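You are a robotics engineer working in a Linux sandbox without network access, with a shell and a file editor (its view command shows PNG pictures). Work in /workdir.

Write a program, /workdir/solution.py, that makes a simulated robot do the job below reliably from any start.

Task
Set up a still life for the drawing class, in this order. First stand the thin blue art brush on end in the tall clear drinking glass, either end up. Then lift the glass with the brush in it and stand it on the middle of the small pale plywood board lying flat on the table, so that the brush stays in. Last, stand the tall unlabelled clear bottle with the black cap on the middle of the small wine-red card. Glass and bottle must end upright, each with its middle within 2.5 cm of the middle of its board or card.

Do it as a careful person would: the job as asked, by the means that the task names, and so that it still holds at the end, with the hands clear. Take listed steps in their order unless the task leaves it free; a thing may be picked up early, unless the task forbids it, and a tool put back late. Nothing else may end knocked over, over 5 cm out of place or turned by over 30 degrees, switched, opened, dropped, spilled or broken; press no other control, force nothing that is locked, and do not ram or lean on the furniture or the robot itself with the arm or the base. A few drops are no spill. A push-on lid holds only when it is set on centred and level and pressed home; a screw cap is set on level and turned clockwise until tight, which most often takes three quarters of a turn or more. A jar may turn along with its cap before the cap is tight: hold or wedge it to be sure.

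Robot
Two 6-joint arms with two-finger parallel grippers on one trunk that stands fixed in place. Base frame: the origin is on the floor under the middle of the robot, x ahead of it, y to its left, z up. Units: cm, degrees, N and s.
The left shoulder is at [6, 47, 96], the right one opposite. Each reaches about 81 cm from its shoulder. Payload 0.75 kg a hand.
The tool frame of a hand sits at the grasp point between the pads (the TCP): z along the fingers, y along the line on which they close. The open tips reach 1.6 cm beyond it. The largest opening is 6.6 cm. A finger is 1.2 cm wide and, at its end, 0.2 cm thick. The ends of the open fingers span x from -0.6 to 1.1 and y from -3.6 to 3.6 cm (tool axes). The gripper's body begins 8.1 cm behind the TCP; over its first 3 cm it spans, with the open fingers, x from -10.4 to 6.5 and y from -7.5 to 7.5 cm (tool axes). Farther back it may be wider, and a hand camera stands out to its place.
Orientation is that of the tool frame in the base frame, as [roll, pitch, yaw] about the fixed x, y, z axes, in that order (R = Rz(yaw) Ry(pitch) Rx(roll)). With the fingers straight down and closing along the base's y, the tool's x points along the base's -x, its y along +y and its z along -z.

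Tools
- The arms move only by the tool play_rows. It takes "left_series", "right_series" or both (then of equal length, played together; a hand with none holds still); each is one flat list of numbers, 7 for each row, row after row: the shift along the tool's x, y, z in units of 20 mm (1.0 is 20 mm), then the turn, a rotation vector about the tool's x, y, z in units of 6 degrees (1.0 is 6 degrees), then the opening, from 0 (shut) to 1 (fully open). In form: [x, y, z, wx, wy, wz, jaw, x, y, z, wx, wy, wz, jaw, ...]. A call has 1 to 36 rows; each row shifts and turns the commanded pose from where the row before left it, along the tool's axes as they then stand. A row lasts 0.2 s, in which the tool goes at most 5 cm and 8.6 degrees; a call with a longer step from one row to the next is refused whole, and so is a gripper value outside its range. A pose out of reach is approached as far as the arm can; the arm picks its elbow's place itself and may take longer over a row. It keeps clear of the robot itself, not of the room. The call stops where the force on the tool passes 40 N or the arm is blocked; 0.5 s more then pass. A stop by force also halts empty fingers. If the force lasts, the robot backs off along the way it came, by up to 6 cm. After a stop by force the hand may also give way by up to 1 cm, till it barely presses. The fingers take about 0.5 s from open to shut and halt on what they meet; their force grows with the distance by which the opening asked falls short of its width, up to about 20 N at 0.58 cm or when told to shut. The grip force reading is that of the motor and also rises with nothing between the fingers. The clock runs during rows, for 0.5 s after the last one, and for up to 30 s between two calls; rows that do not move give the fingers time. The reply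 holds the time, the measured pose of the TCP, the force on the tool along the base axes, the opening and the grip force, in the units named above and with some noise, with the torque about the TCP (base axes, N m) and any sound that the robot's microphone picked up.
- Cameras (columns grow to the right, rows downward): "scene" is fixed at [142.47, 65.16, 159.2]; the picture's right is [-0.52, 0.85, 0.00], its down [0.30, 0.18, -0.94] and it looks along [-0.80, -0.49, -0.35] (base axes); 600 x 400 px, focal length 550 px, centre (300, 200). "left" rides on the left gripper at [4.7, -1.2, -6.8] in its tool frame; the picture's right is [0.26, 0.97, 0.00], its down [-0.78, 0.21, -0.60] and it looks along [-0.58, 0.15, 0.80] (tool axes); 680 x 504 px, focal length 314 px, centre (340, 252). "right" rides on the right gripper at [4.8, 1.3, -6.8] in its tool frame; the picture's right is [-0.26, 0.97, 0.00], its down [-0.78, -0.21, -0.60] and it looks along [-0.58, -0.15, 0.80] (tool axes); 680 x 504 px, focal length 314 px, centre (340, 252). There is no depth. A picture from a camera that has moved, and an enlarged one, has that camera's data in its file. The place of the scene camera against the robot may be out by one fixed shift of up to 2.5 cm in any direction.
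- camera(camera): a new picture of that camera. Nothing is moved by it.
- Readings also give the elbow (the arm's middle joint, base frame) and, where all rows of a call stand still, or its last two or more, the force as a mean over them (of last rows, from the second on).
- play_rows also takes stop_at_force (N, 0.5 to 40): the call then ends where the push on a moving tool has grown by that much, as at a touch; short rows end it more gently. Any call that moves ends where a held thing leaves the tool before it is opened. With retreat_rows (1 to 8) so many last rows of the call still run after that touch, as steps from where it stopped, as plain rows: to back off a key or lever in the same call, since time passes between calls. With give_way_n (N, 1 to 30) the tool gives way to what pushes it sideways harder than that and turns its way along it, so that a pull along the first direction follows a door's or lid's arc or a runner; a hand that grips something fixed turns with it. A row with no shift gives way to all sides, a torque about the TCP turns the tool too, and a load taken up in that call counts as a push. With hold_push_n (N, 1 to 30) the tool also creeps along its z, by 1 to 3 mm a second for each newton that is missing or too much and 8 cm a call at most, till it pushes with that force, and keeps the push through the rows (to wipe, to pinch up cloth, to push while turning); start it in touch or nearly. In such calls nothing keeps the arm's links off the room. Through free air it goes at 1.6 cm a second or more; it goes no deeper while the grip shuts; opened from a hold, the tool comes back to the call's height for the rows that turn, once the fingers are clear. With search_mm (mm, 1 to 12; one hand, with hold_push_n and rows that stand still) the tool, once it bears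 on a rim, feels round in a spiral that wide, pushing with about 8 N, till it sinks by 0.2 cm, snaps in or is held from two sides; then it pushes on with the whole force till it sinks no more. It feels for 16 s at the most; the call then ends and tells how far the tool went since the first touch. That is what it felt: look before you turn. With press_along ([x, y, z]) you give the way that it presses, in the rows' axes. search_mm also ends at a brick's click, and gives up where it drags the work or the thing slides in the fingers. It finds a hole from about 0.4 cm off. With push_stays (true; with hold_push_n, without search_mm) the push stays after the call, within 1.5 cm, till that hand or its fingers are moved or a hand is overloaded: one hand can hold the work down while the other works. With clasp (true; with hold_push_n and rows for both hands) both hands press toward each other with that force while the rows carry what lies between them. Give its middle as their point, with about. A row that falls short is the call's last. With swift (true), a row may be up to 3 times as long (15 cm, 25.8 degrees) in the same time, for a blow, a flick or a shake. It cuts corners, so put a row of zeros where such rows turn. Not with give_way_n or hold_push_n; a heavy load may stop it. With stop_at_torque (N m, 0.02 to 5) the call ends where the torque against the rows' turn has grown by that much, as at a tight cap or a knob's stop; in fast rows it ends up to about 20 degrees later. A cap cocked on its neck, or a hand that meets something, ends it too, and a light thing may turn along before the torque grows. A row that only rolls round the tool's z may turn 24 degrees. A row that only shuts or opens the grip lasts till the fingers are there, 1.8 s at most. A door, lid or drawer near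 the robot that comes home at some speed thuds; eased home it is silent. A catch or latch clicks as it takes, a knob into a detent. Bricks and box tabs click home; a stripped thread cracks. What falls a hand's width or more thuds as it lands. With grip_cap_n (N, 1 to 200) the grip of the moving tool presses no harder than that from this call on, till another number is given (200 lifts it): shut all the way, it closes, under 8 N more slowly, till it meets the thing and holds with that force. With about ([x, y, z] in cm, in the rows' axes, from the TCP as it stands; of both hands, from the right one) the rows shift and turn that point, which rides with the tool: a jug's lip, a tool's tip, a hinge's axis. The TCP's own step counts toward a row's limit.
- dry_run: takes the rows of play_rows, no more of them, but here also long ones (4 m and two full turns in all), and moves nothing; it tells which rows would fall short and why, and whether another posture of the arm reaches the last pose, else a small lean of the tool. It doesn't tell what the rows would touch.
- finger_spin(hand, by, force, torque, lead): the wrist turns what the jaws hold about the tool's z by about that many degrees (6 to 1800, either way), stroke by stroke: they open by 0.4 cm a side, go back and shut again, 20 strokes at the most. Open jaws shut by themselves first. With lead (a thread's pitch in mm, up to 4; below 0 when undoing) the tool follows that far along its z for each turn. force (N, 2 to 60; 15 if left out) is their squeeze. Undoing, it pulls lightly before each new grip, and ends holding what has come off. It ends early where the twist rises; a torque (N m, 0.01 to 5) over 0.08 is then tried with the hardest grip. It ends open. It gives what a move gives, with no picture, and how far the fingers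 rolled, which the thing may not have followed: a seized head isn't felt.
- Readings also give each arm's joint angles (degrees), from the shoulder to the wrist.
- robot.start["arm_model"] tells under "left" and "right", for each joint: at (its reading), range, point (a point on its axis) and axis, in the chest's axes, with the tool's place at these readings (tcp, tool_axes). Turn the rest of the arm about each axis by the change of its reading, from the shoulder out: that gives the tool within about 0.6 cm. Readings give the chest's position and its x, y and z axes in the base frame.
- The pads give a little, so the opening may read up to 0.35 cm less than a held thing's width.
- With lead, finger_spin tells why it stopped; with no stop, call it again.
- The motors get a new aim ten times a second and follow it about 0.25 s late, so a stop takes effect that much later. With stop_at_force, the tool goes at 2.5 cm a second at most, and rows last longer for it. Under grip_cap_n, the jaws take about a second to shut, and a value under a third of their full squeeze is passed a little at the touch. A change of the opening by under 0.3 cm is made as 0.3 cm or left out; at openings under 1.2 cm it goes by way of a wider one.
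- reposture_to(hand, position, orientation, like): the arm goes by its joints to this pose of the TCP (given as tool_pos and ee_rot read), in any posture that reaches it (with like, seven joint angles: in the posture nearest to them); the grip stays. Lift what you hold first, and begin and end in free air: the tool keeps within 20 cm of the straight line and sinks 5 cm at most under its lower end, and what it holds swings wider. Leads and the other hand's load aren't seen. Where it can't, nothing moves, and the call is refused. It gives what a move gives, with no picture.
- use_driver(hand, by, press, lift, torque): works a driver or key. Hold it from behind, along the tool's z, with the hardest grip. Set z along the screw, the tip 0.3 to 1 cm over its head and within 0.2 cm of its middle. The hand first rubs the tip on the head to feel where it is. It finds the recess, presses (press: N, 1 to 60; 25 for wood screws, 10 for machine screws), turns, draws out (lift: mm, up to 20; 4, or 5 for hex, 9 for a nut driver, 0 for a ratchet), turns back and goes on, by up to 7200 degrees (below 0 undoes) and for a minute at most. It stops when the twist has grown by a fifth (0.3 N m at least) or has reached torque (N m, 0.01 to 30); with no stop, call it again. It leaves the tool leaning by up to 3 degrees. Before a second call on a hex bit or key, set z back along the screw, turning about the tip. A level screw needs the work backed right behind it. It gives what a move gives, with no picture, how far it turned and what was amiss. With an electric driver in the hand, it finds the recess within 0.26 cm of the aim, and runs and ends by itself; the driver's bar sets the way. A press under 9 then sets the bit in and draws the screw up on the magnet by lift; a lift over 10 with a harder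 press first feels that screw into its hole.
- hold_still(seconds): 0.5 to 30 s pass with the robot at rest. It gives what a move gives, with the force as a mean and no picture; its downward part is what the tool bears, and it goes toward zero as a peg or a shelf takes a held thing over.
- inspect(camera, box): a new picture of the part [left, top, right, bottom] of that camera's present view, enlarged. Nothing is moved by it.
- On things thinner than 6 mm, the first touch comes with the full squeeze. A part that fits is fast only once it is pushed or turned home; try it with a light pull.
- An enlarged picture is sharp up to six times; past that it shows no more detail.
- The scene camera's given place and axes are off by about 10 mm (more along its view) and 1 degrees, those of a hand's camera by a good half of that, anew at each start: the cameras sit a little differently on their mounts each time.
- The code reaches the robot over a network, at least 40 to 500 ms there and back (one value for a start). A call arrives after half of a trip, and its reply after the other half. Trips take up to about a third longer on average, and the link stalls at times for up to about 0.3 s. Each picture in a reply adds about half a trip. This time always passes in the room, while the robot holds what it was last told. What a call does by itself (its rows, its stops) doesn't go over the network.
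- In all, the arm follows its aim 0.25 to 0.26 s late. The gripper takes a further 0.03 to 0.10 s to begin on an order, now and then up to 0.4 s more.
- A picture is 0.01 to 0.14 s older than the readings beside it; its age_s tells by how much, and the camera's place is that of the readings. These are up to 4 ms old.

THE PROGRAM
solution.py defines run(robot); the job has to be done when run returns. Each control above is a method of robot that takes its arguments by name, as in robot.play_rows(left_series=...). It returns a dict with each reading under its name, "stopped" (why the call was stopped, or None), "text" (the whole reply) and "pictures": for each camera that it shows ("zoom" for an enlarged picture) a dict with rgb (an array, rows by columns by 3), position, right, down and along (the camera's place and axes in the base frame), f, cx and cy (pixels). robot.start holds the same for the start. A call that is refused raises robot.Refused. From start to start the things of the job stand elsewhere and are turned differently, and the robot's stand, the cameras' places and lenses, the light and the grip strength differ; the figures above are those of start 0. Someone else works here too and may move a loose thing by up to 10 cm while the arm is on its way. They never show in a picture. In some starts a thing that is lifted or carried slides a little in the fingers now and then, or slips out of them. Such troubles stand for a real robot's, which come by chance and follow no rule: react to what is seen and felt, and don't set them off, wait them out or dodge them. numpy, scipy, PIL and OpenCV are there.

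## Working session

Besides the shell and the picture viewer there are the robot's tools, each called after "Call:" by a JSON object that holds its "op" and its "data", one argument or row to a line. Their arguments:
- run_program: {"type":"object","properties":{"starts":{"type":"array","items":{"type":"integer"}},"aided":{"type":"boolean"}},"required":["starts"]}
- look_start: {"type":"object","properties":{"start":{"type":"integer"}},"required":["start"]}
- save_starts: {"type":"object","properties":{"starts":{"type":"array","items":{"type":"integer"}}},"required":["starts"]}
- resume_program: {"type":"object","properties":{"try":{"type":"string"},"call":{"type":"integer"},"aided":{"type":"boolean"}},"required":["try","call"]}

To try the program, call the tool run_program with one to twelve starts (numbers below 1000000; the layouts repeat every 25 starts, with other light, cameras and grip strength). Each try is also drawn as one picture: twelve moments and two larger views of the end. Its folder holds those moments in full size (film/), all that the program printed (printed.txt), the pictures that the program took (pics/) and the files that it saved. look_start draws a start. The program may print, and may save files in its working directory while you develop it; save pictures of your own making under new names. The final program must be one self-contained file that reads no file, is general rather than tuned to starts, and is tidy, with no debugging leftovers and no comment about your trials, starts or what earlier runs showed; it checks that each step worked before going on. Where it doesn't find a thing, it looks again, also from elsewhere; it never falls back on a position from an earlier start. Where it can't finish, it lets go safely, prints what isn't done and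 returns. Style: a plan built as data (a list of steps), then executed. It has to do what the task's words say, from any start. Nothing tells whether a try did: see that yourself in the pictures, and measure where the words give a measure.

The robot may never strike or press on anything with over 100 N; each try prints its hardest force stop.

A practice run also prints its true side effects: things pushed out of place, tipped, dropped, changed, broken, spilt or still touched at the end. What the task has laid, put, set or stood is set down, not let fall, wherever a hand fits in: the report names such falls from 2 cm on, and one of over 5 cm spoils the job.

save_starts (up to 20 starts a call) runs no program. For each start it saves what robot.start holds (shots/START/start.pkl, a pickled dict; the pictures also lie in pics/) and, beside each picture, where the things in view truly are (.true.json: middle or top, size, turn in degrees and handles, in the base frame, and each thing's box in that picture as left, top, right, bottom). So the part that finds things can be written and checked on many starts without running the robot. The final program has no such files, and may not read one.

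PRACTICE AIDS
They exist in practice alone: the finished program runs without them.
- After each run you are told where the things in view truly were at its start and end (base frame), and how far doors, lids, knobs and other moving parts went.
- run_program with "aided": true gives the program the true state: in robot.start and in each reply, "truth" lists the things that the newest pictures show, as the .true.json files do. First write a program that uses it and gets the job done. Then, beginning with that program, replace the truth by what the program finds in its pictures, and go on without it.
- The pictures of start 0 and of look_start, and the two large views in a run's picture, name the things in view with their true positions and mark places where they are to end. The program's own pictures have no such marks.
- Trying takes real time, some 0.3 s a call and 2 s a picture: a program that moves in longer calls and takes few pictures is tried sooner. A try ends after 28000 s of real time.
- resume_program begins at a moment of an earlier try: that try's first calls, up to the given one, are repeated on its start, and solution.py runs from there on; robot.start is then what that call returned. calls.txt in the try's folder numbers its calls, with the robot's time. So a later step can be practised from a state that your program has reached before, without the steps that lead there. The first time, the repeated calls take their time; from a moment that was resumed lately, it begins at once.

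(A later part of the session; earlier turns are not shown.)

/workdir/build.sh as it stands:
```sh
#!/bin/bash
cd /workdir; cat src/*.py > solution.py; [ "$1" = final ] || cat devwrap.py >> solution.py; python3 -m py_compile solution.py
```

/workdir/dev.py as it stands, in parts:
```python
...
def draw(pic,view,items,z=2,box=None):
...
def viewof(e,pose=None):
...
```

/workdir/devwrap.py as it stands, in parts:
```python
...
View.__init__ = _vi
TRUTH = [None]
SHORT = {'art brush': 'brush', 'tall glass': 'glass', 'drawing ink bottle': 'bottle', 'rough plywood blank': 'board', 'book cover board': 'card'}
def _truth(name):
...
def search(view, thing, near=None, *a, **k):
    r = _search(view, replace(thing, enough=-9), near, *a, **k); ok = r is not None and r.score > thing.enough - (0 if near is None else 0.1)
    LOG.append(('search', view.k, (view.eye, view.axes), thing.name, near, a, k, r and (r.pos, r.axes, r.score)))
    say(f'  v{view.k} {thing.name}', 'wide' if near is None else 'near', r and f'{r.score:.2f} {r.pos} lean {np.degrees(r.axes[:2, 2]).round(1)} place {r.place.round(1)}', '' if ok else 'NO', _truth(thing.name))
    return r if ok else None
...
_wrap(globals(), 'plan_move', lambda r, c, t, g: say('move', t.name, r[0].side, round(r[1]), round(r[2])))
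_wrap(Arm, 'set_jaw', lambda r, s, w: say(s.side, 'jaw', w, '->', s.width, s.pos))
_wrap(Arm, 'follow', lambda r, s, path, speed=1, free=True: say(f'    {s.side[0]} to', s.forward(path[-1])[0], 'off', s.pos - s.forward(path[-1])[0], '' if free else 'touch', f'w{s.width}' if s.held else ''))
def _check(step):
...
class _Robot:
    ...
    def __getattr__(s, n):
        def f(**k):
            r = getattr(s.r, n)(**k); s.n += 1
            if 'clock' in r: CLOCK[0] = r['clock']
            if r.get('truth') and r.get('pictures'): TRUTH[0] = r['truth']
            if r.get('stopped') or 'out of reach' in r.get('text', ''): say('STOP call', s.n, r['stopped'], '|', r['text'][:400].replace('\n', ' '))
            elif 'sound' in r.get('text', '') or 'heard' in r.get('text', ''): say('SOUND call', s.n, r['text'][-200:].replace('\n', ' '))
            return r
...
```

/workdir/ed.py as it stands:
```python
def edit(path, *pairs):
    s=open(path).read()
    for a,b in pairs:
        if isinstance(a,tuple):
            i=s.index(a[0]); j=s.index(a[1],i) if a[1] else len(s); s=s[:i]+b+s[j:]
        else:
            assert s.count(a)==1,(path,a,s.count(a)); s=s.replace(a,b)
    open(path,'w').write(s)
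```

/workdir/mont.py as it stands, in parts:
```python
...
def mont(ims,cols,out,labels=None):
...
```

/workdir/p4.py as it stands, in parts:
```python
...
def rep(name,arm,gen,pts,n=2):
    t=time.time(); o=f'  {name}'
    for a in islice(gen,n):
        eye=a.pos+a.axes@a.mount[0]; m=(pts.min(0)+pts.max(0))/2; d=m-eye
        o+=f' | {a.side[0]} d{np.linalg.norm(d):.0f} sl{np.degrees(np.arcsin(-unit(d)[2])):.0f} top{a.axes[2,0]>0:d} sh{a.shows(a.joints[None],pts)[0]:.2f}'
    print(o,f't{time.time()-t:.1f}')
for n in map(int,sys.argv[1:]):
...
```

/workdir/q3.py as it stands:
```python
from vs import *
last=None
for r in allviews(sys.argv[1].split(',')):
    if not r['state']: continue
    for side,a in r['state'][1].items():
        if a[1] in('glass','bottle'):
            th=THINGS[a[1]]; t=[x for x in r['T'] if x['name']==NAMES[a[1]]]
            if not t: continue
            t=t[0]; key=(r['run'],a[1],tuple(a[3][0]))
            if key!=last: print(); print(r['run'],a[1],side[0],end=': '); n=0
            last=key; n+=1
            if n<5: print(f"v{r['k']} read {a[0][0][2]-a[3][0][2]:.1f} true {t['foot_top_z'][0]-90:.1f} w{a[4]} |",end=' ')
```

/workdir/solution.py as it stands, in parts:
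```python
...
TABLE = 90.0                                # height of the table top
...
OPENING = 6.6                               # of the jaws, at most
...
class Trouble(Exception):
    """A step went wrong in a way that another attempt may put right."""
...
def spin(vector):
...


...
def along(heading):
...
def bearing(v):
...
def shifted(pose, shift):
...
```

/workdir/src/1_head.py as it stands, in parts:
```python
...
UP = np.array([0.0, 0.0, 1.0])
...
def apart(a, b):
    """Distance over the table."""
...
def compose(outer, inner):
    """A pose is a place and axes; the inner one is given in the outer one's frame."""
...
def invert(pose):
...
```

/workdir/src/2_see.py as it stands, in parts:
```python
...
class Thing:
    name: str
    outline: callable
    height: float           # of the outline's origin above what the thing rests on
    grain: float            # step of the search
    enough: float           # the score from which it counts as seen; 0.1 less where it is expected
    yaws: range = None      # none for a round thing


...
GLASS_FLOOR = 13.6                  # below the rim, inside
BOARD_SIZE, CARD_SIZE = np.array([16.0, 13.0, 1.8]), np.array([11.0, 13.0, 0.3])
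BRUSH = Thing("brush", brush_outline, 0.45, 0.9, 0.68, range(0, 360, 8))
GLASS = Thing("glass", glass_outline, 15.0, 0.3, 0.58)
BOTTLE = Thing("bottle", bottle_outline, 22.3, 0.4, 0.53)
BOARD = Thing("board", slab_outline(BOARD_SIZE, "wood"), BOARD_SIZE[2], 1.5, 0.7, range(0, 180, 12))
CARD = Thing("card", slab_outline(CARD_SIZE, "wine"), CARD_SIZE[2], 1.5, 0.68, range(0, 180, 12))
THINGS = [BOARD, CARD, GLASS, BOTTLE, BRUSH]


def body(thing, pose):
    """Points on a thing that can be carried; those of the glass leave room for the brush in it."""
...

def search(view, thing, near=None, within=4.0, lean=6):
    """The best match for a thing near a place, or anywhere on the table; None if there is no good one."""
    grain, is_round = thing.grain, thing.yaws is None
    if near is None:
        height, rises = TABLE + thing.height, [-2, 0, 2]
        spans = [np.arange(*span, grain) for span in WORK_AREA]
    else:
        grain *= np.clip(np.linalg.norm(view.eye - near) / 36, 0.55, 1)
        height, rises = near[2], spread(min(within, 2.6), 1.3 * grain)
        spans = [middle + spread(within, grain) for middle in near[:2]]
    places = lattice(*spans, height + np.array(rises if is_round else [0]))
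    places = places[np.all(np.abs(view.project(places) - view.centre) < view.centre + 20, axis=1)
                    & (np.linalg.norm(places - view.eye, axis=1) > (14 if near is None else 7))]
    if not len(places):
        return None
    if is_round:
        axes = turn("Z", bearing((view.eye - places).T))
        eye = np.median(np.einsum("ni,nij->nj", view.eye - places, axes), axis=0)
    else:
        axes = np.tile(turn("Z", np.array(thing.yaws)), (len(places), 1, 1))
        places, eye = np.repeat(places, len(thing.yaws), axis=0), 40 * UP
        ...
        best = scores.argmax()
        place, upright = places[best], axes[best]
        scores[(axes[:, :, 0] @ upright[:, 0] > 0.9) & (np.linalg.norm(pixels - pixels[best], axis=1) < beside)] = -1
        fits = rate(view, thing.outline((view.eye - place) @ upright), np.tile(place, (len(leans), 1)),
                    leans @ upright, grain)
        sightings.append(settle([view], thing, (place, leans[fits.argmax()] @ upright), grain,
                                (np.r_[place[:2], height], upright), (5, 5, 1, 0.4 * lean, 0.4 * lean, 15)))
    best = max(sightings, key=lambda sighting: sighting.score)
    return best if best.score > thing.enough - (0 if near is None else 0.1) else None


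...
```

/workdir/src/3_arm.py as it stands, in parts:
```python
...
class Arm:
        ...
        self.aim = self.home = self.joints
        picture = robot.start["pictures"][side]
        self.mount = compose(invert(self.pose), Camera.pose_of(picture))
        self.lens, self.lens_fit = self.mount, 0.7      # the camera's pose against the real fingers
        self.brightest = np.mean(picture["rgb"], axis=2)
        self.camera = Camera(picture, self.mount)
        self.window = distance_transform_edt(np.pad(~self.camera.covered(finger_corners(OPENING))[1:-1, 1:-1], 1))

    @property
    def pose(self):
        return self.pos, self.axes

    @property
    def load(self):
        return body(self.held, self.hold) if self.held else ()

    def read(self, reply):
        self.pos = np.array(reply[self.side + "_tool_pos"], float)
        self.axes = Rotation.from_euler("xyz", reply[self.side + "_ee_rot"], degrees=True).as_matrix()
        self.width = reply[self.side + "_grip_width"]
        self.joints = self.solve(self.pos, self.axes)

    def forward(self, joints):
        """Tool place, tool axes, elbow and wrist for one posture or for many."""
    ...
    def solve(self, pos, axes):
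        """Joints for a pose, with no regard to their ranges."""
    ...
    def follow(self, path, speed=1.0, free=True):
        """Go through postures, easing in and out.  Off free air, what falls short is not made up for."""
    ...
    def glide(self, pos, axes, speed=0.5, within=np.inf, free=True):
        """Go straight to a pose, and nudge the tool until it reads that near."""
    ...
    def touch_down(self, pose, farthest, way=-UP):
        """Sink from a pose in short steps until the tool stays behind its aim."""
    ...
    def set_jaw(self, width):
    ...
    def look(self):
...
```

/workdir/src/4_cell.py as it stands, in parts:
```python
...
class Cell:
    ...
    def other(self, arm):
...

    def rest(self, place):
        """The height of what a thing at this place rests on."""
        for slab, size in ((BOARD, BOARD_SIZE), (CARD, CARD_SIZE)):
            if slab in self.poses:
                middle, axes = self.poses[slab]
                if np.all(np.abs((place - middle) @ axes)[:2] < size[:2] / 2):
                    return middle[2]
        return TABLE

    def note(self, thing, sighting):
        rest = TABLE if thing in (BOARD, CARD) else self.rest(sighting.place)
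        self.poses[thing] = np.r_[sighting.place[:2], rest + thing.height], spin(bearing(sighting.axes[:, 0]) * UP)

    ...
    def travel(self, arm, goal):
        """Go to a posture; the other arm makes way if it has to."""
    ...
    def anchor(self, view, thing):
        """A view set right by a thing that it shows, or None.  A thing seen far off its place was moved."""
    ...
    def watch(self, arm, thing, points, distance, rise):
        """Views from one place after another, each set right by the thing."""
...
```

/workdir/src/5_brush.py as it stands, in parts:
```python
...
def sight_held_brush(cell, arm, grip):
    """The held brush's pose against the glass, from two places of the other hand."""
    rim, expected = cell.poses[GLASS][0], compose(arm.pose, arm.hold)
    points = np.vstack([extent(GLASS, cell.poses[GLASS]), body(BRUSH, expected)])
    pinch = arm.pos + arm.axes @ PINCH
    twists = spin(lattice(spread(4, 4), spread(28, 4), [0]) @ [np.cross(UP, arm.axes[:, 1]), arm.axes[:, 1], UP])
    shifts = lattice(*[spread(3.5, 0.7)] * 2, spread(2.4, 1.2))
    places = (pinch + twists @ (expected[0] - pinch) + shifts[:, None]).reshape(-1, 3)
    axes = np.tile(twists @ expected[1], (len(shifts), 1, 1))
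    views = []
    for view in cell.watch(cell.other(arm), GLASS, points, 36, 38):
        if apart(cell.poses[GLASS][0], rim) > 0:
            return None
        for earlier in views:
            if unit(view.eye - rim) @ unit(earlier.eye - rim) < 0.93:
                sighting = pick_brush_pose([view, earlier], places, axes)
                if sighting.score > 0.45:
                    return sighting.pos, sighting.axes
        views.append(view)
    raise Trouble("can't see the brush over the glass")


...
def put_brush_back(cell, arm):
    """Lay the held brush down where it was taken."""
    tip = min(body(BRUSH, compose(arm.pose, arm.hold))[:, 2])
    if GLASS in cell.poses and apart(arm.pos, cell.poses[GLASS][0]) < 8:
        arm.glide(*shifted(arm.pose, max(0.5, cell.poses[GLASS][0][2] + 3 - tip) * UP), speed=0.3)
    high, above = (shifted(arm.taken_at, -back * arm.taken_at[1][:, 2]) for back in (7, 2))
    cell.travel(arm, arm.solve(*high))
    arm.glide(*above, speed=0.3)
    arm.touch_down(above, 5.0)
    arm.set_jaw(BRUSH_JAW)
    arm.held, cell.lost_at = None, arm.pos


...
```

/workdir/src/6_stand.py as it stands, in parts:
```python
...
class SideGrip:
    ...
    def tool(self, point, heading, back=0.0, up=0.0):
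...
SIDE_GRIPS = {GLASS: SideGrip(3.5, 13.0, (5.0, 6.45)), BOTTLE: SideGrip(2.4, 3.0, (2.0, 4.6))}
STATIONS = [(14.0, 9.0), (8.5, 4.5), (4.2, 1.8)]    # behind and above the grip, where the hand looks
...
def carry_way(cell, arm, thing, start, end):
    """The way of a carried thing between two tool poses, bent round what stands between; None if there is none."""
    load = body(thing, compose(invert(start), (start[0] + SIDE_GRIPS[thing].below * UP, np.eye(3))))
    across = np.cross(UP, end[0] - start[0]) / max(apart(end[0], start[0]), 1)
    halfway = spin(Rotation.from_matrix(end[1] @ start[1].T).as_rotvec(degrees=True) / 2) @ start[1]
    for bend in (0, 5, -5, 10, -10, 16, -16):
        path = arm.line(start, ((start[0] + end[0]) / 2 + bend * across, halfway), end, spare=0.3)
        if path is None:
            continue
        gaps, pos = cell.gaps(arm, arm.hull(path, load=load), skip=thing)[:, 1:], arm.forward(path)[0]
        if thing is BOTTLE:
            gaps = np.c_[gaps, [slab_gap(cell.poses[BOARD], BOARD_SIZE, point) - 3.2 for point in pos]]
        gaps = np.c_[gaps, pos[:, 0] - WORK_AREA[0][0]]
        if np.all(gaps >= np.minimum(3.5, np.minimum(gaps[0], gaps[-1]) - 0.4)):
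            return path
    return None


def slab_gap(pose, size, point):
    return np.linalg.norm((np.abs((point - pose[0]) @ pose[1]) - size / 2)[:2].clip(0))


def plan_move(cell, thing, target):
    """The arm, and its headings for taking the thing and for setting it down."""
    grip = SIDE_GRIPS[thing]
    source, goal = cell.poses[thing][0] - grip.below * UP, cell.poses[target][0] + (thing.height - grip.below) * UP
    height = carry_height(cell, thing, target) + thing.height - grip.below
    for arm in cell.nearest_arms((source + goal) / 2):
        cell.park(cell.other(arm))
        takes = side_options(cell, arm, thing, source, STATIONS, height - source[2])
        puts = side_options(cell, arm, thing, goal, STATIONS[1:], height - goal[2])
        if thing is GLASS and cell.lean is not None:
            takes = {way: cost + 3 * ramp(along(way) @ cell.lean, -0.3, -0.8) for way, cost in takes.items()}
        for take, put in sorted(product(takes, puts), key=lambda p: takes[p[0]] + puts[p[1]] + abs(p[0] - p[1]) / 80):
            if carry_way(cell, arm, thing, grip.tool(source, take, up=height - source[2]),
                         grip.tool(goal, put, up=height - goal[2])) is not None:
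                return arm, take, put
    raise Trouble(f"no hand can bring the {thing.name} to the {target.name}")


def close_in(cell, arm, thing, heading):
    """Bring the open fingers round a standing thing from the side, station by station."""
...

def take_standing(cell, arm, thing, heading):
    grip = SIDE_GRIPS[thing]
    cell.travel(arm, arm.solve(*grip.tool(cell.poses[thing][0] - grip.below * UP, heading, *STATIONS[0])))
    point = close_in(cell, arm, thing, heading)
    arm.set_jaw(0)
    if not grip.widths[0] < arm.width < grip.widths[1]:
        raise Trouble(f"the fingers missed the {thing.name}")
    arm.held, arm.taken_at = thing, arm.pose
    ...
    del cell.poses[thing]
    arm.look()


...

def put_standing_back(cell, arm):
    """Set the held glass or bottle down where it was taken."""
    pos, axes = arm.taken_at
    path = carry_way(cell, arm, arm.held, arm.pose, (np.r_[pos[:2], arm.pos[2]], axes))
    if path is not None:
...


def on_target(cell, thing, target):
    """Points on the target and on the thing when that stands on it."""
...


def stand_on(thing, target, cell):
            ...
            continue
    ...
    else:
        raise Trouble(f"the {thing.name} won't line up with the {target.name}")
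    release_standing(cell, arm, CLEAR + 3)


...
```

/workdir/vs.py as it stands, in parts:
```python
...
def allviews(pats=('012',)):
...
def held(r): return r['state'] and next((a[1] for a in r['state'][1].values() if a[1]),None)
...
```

```bash
cd /workdir && export OMP_NUM_THREADS=1 && python3 q3.py 017; echo; cat > q4.py <<'EOF'
from vs import *
ims=[];labs=[]
for r in allviews(sys.argv[1].split(',')):
    if not r['state']: continue
    a=r['state'][1][r['state'][0]]
    if a[1] in('glass','bottle'):
        ims.append(Image.fromarray(r['e'][1]['rgb']).resize((510,378))); labs.append(r['tag']+f' w{a[4]}')
print(len(ims)); mont(ims[:9],3,'v/a.png',labs[:9])
EOF
python3 q4.py 017
```

```text
017_start10 glass l: v19 read 0.0 true 0.0 w6.16 | v20 read 3.4 true 3.4 w6.16 | v21 read 3.9 true 4.0 w6.16 | v22 read 3.9 true 4.0 w6.16 | 
017_start10 bottle l: v31 read -0.0 true 0.0 w2.99 | v32 read 1.9 true 1.9 w2.99 | v33 read 2.2 true 2.2 w2.99 | v34 read 2.2 true 2.2 w2.99 | 
8
```

View /workdir/v/a.png

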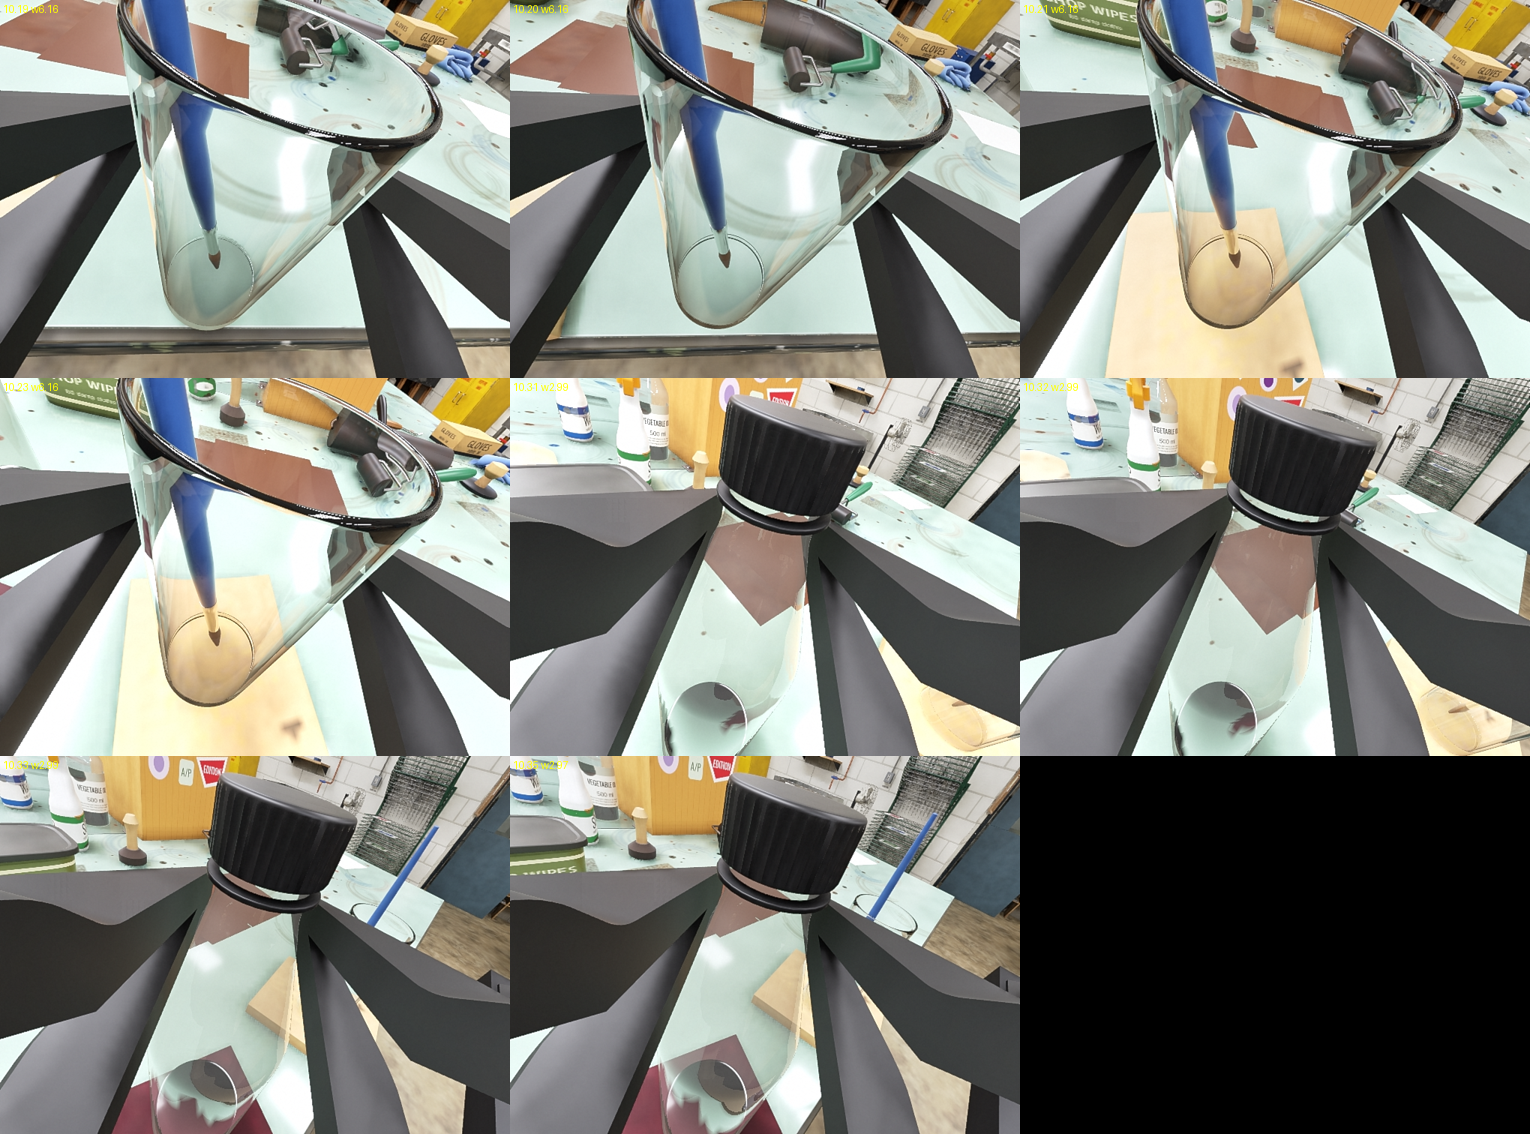

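```bash
cd /workdir && export OMP_NUM_THREADS=1 && python3 - <<'EOF'
from ed import edit
edit('devwrap.py',
("            if r.get('truth') and r.get('pictures'): TRUTH[0] = r['truth']\n","            if r.get('truth') and r.get('pictures'): TRUTH[0] = r['truth']\n            NOW[0] = r.get('truth')\n"),
("TRUTH = [None]\n","""TRUTH = [None]; NOW = [None]
def _near(arm):
    return ' '.join(f"{SHORT[t['name']]}{np.array(t['centre'])}" for t in NOW[0] or [] if SHORT.get(t['name']) in ('glass', 'bottle', 'brush') and apart(t['centre'], arm.pos) < 11)
"""),
("'->', s.width, s.pos))","'->', s.width, s.pos, _near(s)))"),
("f'w{s.width}' if s.held else ''))","f'w{s.width}' if s.held else '', _near(s)))"))
edit('src/2_see.py',("(14 if near is None else 7)","(14 if near is None else 4)"))
EOF
cat > e3.py <<'EOF'
from vs import *
ims=[];labs=[]
for r in allviews(sys.argv[1].split(',')):
    if not r['state']: continue
    a=r['state'][1][r['state'][0]]
    if a[1] in('glass','bottle'):
        th=THINGS[a[1]]; v=viewof(r['e']); pos,axes=compose(a[0],a[2]); o=r['tag']+' '+a[1]
        for up in (-1.5,0.5,2):
            t=time.time(); s=search(v,replace(th,enough=-9),pos+up*UP,2.6,lean=12); h=compose(invert(a[0]),(s.pos,s.axes))
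            o+=f' | {s.score:.2f} {h[0]} tilt {np.degrees(h[1][1:,2]).round(1)}'
        print(o,f't{time.time()-t:.1f}')
        ims.append(draw(r['e'][1],v,[(th,s)],.6)); labs.append(r['tag'])
mont(ims[:8],4,'v/a.png',labs[:8])
EOF
python3 e3.py 017
```

```text
10.19 glass | 0.67 [ 3.37 -0.1  -0.6 ] tilt [ -0.3 -12.4] | 0.68 [ 3.38 -0.12 -0.61] tilt [ -0.2 -12.5] | 0.67 [ 3.39 -0.05 -0.62] tilt [  0.1 -12.4] t0.4
10.20 glass | 0.62 [ 3.34 -0.08 -0.52] tilt [ -0.2 -12.2] | 0.62 [ 3.34 -0.07 -0.52] tilt [ -0.2 -12.2] | 0.62 [ 3.34 -0.07 -0.53] tilt [ -0.2 -12.2] t0.4
10.21 glass | 0.66 [ 3.33 -0.08 -0.5 ] tilt [ -0.2 -12.2] | 0.66 [ 3.36 -0.1  -0.52] tilt [ -0.3 -12.4] | 0.66 [ 3.36 -0.1  -0.54] tilt [ -0.3 -12.4] t0.4
10.23 glass | 0.63 [ 3.35 -0.09 -0.53] tilt [ -0.3 -12.3] | 0.63 [ 3.34 -0.09 -0.53] tilt [ -0.3 -12.2] | 0.64 [ 3.33 -0.09 -0.52] tilt [ -0.3 -12.2] t0.4
10.31 bottle | 0.55 [ 2.57 -0.04  0.07] tilt [-0.4 -3.5] | 0.58 [ 2.66 -0.04  0.09] tilt [-0.4 -3.3] | 0.56 [ 2.55 -0.04  0.12] tilt [-0.3 -3.3] t0.5
10.32 bottle | 0.61 [ 2.65 -0.05  0.05] tilt [-0.5 -3.4] | 0.61 [ 2.65 -0.05  0.04] tilt [-0.5 -3.4] | 0.58 [ 2.58 -0.05  0.04] tilt [-0.5 -3.7] t0.5
10.33 bottle | 0.55 [ 2.59 -0.04  0.07] tilt [-0.4 -3.3] | 0.52 [ 2.56 -0.04  0.07] tilt [-0.4 -3.4] | 0.53 [ 2.58 -0.06  0.04] tilt [-0.3 -3.5] t0.5
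10.35 bottle | 0.50 [ 2.54 -0.04  0.1 ] tilt [-0.3 -3.3] | 0.55 [ 2.65 -0.06  0.01] tilt [-0.4 -3.4] | 0.51 [ 2.54 -0.04  0.1 ] tilt [-0.2 -3.2] t0.5
```

View /workdir/v/a.png

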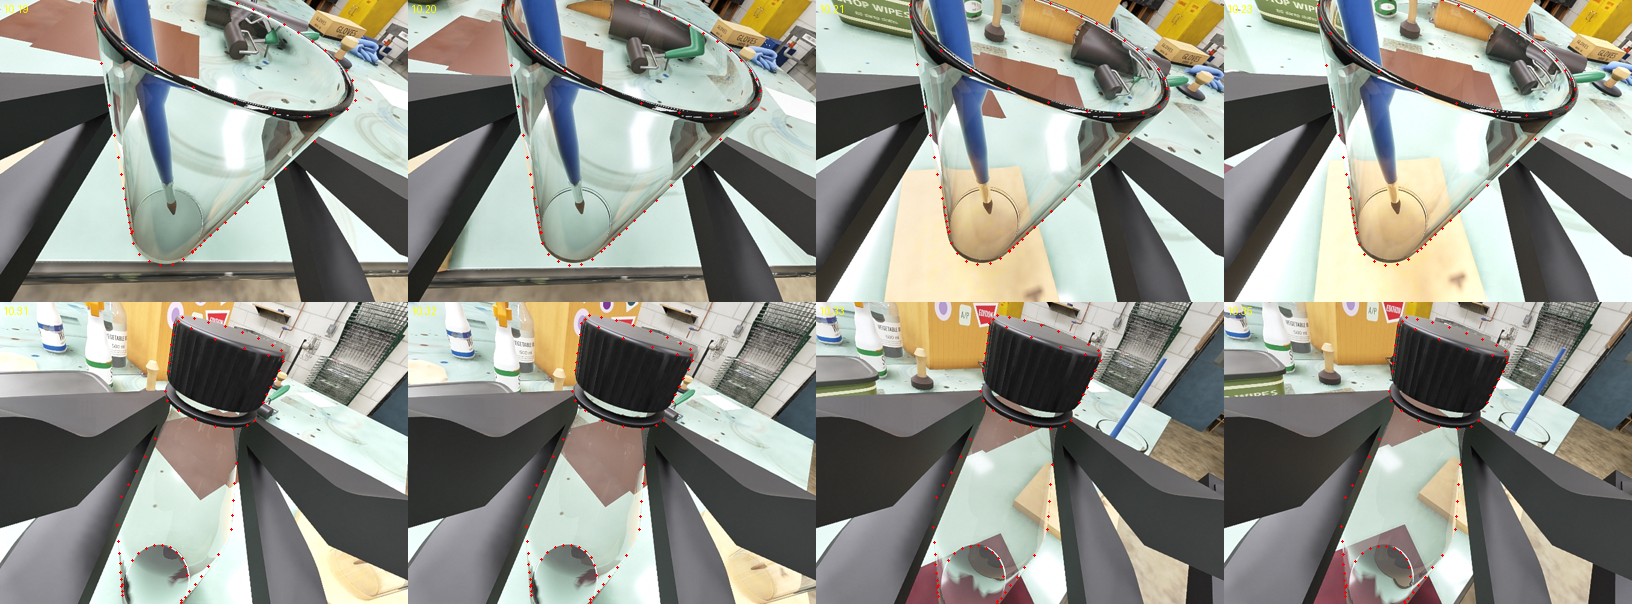

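```bash
cd /workdir && export OMP_NUM_THREADS=1 && python3 - <<'EOF'
from ed import edit
edit('src/2_see.py',
("    enough: float           # the score from which it counts as seen; 0.1 less where it is expected","    enough: float           # the score from which it counts as seen wherever it is"),
('''def search(view, thing, near=None, within=4.0, lean=6):
    """The best match for a thing near a place, or anywhere on the table; None if there is no good one."""
''','''def search(view, thing, near=None, within=4.0, lean=6, credit=0.1):
    """The best match for a thing near a place, or anywhere on the table; None if there is no good one.

    A match near the place may score less by the credit, the more the surer it is that the thing is there.
    """
'''),
("(0 if near is None else 0.1)","(0 if near is None else credit)"),
("""BOARD_SIZE, CARD_SIZE = np.array([16.0, 13.0, 1.8]), np.array([11.0, 13.0, 0.3])
""","""BOARD_SIZE, CARD_SIZE = np.array([16.0, 13.0, 1.8]), np.array([11.0, 13.0, 0.3])
"""),
("THINGS = [BOARD, CARD, GLASS, BOTTLE, BRUSH]\n","THINGS = [BOARD, CARD, GLASS, BOTTLE, BRUSH]\nSLABS = {BOARD: BOARD_SIZE, CARD: CARD_SIZE}\n"))
edit('src/3_arm.py',
("""    @property
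    def load(self):""","""    @property
    def carried(self):
        return compose(self.pose, self.hold)

    @property
    def load(self):"""))
edit('src/4_cell.py',
(("    def rest(self","    def note("),'''    def beyond(self, slab, place):
        """How far a place lies outside the outline of the board or the card; below zero, inside."""
        middle, axes = self.poses[slab]
        past = (np.abs((place - middle) @ axes) - SLABS[slab] / 2)[:2]
        return np.linalg.norm(past.clip(0)) + min(past.max(), 0)

    def rest(self, place):
        """The height of what a thing at this place rests on."""
        return TABLE + max([0] + [slab.height for slab in SLABS if slab in self.poses and self.beyond(slab, place) < 0])

'''),
("rest = TABLE if thing in (BOARD, CARD) else","rest = TABLE if thing in SLABS else"))
edit('src/5_brush.py',
("rim, expected = cell.poses[GLASS][0], compose(arm.pose, arm.hold)","rim, expected = cell.poses[GLASS][0], arm.carried"),
("body(BRUSH, compose(arm.pose, arm.hold))","body(BRUSH, arm.carried)"))
edit('src/6_stand.py',
("[slab_gap(cell.poses[BOARD], BOARD_SIZE, point) - 3.2 for point in pos]","[cell.beyond(BOARD, point) - 3.2 for point in pos]"),
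(("def slab_gap(","def plan_move"),""),
(("def take_standing","def on_target"),'''def check_hold(arm):
    """Note how the glass or bottle hangs in the fingers now, by the hand's own camera."""
    thing, view = arm.held, arm.look()
    sighting = search(view, thing, arm.carried[0] - 0.8 * UP, 2.6, lean=12, credit=0.25)
    if not sighting or sighting.pos[2] - arm.pos[2] < SIDE_GRIPS[thing].below - 2:
        raise Trouble(f"the {thing.name} has slid in the fingers")
    arm.hold = compose(invert(arm.pose), (sighting.pos, sighting.axes))


def keep_level(arm, level):
    """Bring the held thing's origin to a height, however it has slid."""
    for _ in range(3):
        check_hold(arm)
        rise = level - arm.carried[0][2]
        if abs(rise) < 0.5:
            return
        arm.glide(*shifted(arm.pose, rise * UP), speed=0.2, within=0.3)


def take_standing(cell, arm, thing, heading):
    grip = SIDE_GRIPS[thing]
    cell.travel(arm, arm.solve(*grip.tool(cell.poses[thing][0] - grip.below * UP, heading, *STATIONS[0])))
    point = close_in(cell, arm, thing, heading)
    arm.set_jaw(0)
    if not grip.widths[0] < arm.width < grip.widths[1]:
        raise Trouble(f"the fingers missed the {thing.name}")
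    arm.held, arm.taken_at = thing, arm.pose
    arm.hold = compose(invert(arm.pose), (point + grip.below * UP, np.eye(3)))
    del cell.poses[thing]


def carry(cell, arm, target, goal, level):
    """Take the held thing over the target, with a look at the hold before it passes the target's edge."""
    for short_of in (5.5, -np.inf):
        end = np.r_[goal[0][:2], arm.pos[2] + level - arm.carried[0][2]], goal[1]
        path = carry_way(cell, arm, arm.held, arm.pose, end)
        if path is None:
            raise Trouble(f"the {arm.held.name} can't be brought to the {target.name}")
        count = np.argmax([cell.beyond(target, pos) < short_of for pos in arm.forward(path)[0]] + [True])
        if count > 1:
            arm.follow(path[:count], 0.3)
            keep_level(arm, level)


def release_standing(cell, arm, farthest):
    """Lower the held thing until it stands, open the fingers and draw them straight back."""
    thing = arm.held
    arm.touch_down(arm.pose, farthest)
    place = arm.carried[0]
    arm.set_jaw(OPENING)
    arm.held = None
    cell.poses[thing] = np.r_[place[:2], cell.rest(place) + thing.height], np.eye(3)
    pos, axes = arm.pose
    for back, up in ((3.0, 0.3), STATIONS[1]):
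        arm.glide(pos - back * along(bearing(axes[:, 2])) + up * UP, axes, speed=0.25)


def put_standing_down(cell, arm):
    """Set the held glass or bottle down where it is, or where it was taken if the board's edge may be under it."""
    if BOARD not in cell.poses or abs(cell.beyond(BOARD, arm.pos)) < 4.2:
        pos, axes = arm.taken_at
        path = carry_way(cell, arm, arm.held, arm.pose, (np.r_[pos[:2], arm.pos[2]], axes))
        if path is not None:
            arm.follow(path, 0.3)
    release_standing(cell, arm, 8.0)


'''),
(("    pos, axes = arm.taken_at\n    level, axes","    else:\n        raise Trouble(f\"the {thing.name} won't line up with the {target"),'''    check_hold(arm)
    level, axes = arm.carried[0][2] + height - rest, spin((put - take) * UP) @ arm.axes
    arm.glide(*shifted(arm.pose, (height - rest) * UP), speed=0.2, within=0.3)
    keep_level(arm, level)
    watcher, views, offset = cell.other(arm), None, np.zeros(3)
    for _ in range(6):
        middle = cell.poses[target][0]
        carry(cell, arm, target, (middle + offset, axes), level)
        expected = np.r_[(arm.pos - offset)[:2], height + thing.height + arm.carried[0][2] - level]
        from_here = [cell.anchor(watcher.look(), target)] if views else []
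        views = views or cell.watch(watcher, target, on_target(cell, thing, target), 36, 48)
        for view in chain(from_here, views):
            sighting = view and search(view, thing, expected, 4, lean=9, credit=0.18)
            if sighting or apart(middle, cell.poses[target][0]) > 0:
                break
        else:
            raise Trouble(f"can't see the {thing.name} over the {target.name}")
        if apart(middle, cell.poses[target][0]) > 0:
            views = None
            continue
        foot = sighting.foot(thing, expected[2] - thing.height)
        offset = (arm.pos - foot) * [1, 1, 0]
        if apart(foot, middle) < 0.7:
            break
'''))
edit('src/7_plan.py',("put_standing_back","put_standing_down"))
edit('src/6_stand.py',("""        if thing is BOTTLE:
            gaps""","""        if thing is BOTTLE and BOARD in cell.poses:
            gaps"""))
edit('devwrap.py',("r.score > thing.enough - (0 if near is None else 0.1)","r.score > thing.enough - (0 if near is None else k.get('credit', 0.1))"))
EOF
./build.sh; python3 p2.py | tail -n +26; python3 -m pyflakes solution.py 2>/dev/null | head
```

```text
(no output)
```

Call:
{"op": "run_program", "data": {
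  "starts": [2,9,1,14],
  "aided": true
}}

```text
start 2: the program ran to its end; ended at 290 s after 125 calls; force stops 0; side effects: none; picture: runs/018_start2/film.png
truly, at the start (base frame, cm): art brush middle [60.7, -25.2, 90.5], turned -144.0 degrees; tall glass middle [43.6, -31.9, 97.5], turned 156.0 degrees; rough plywood blank middle [48.1, -3.9, 90.9], turned -18.0 degrees; drawing ink bottle middle [71.4, 13.3, 101.4], turned 67.0 degrees; book cover board middle [45.8, 12.5, 90.1], turned -72.0 degrees
truly, at the end (base frame, cm): art brush middle [48.5, -2.6, 103.9], turned 86.0 degrees; tall glass middle [48.2, -3.8, 99.3], turned 174.0 degrees; rough plywood blank middle [48.1, -3.9, 90.9], turned -18.0 degrees; drawing ink bottle middle [45.7, 12.4, 101.7], turned 68.0 degrees; book cover board middle [45.8, 12.5, 90.1], turned -72.0 degrees; lid middle [45.7, 12.4, 112.6], turned 68.0 degrees
truly, parts that move: lino brayer roller turns from 0 (shut) to 360 (open) degrees: -4 at the start, -4 to -4 on the way, -4 at the end; soap spray bottle trigger turns from 0 (shut) to 20 (open) degrees: -0 at the start, -0 to -0 on the way, -0 at the end; wide brayer roller turns from 0 (shut) to 360 (open) degrees: -1.5 at the start, -1.5 to -1.5 on the way, -1.5 at the end
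Done.

start 9: the program ran to its end; ended at 474 s after 233 calls; force stops 0; side effects: none; picture: runs/018_start9/film.png
truly, at the start (base frame, cm): art brush middle [52.0, -40.6, 90.5], turned 115.0 degrees; tall glass middle [47.5, -22.0, 97.5], turned -99.0 degrees; rough plywood blank middle [50.4, -8.6, 90.9], turned -15.0 degrees; drawing ink bottle middle [55.0, 24.6, 101.4], turned -95.0 degrees; book cover board middle [54.1, 10.7, 90.1], turned 35.0 degrees; lid middle [55.0, 24.6, 112.3], turned -95.0 degrees
truly, at the end (base frame, cm): art brush middle [48.3, -8.1, 104.1], turned 146.0 degrees; tall glass middle [49.7, -8.8, 99.3], turned -54.0 degrees; rough plywood blank middle [50.4, -8.6, 90.9], turned -15.0 degrees; drawing ink bottle middle [54.5, 10.9, 101.7], turned -103.0 degrees; book cover board middle [54.1, 10.7, 90.1], turned 35.0 degrees; lid middle [54.5, 10.9, 112.6], turned -103.0 degrees
truly, parts that move: lino brayer roller turns from 0 (shut) to 360 (open) degrees: -4 at the start, -4 to -4 on the way, -4 at the end
Trouble: the glass has slid in the fingers.
Done.

start 1: the program ran to its end; ended at 423 s after 189 calls; force stops 0; side effects: none; picture: runs/018_start1/film.png
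truly, at the start (base frame, cm): art brush middle [60.5, -25.5, 90.5], turned -154.0 degrees; tall glass middle [44.5, -21.1, 97.5], turned 18.0 degrees; rough plywood blank middle [54.8, 0.5, 90.9], turned -9.0 degrees; drawing ink bottle middle [67.5, 33.1, 101.4], turned 115.0 degrees; book cover board middle [44.8, 22.9, 90.1], turned -2.0 degrees; lid middle [67.5, 33.1, 112.3], turned 115.0 degrees
truly, at the end (base frame, cm): art brush middle [53.3, -0.5, 103.9], turned 148.0 degrees; tall glass middle [54.6, -0.7, 99.3], turned 87.0 degrees; rough plywood blank middle [54.8, 0.5, 90.9], turned -9.0 degrees; drawing ink bottle middle [44.5, 22.9, 101.7], turned 108.0 degrees; book cover board middle [44.8, 22.9, 90.1], turned -2.0 degrees; lid middle [44.5, 22.9, 112.6], turned 108.0 degrees
truly, parts that move: lino brayer roller turns from 0 (shut) to 360 (open) degrees: -4 at the start, -4 to -4 on the way, -4 at the end; wide brayer roller turns from 0 (shut) to 360 (open) degrees: -1.5 at the start, -1.5 to -1.5 on the way, -1.5 at the end; soap spray bottle trigger turns from 0 (shut) to 20 (open) degrees: -0 at the start, -0 to -0 on the way, -0 at the end
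Done.

start 14: the program ran to its end; ended at 549 s after 235 calls; force stops 0; side effects: none; picture: runs/018_start14/film.png
truly, at the start (base frame, cm): art brush middle [62.1, -34.4, 90.5], turned 21.0 degrees; tall glass middle [60.3, -24.4, 97.5], turned 91.0 degrees; rough plywood blank middle [51.8, -10.1, 90.9], turned 89.0 degrees; drawing ink bottle middle [71.5, 16.1, 101.4], turned 60.0 degrees; book cover board middle [53.6, 21.3, 90.1], turned -41.0 degrees
truly, at the end (base frame, cm): art brush middle [53.7, -10.6, 104.2], turned 163.0 degrees; tall glass middle [51.7, -10.6, 99.3], turned 101.0 degrees; rough plywood blank middle [51.8, -10.1, 90.9], turned 89.0 degrees; drawing ink bottle middle [53.0, 20.9, 101.7], turned 63.0 degrees; book cover board middle [53.6, 21.3, 90.1], turned -41.0 degrees; lid middle [53.0, 20.9, 112.6], turned 63.0 degrees
truly, parts that move: lino brayer roller turns from 0 (shut) to 360 (open) degrees: -4 at the start, -4 to -4 on the way, -4 at the end; soap spray bottle trigger turns from 0 (shut) to 20 (open) degrees: -0 at the start, -0 to -0 on the way, -0 at the end; wide brayer roller turns from 0 (shut) to 360 (open) degrees: -1.5 at the start, -1.5 to -1.5 on the way, -1.5 at the end
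Trouble: the right arm can't get to [ 62. -26. 128.].
Trouble: can't find the brush.
Done.
```

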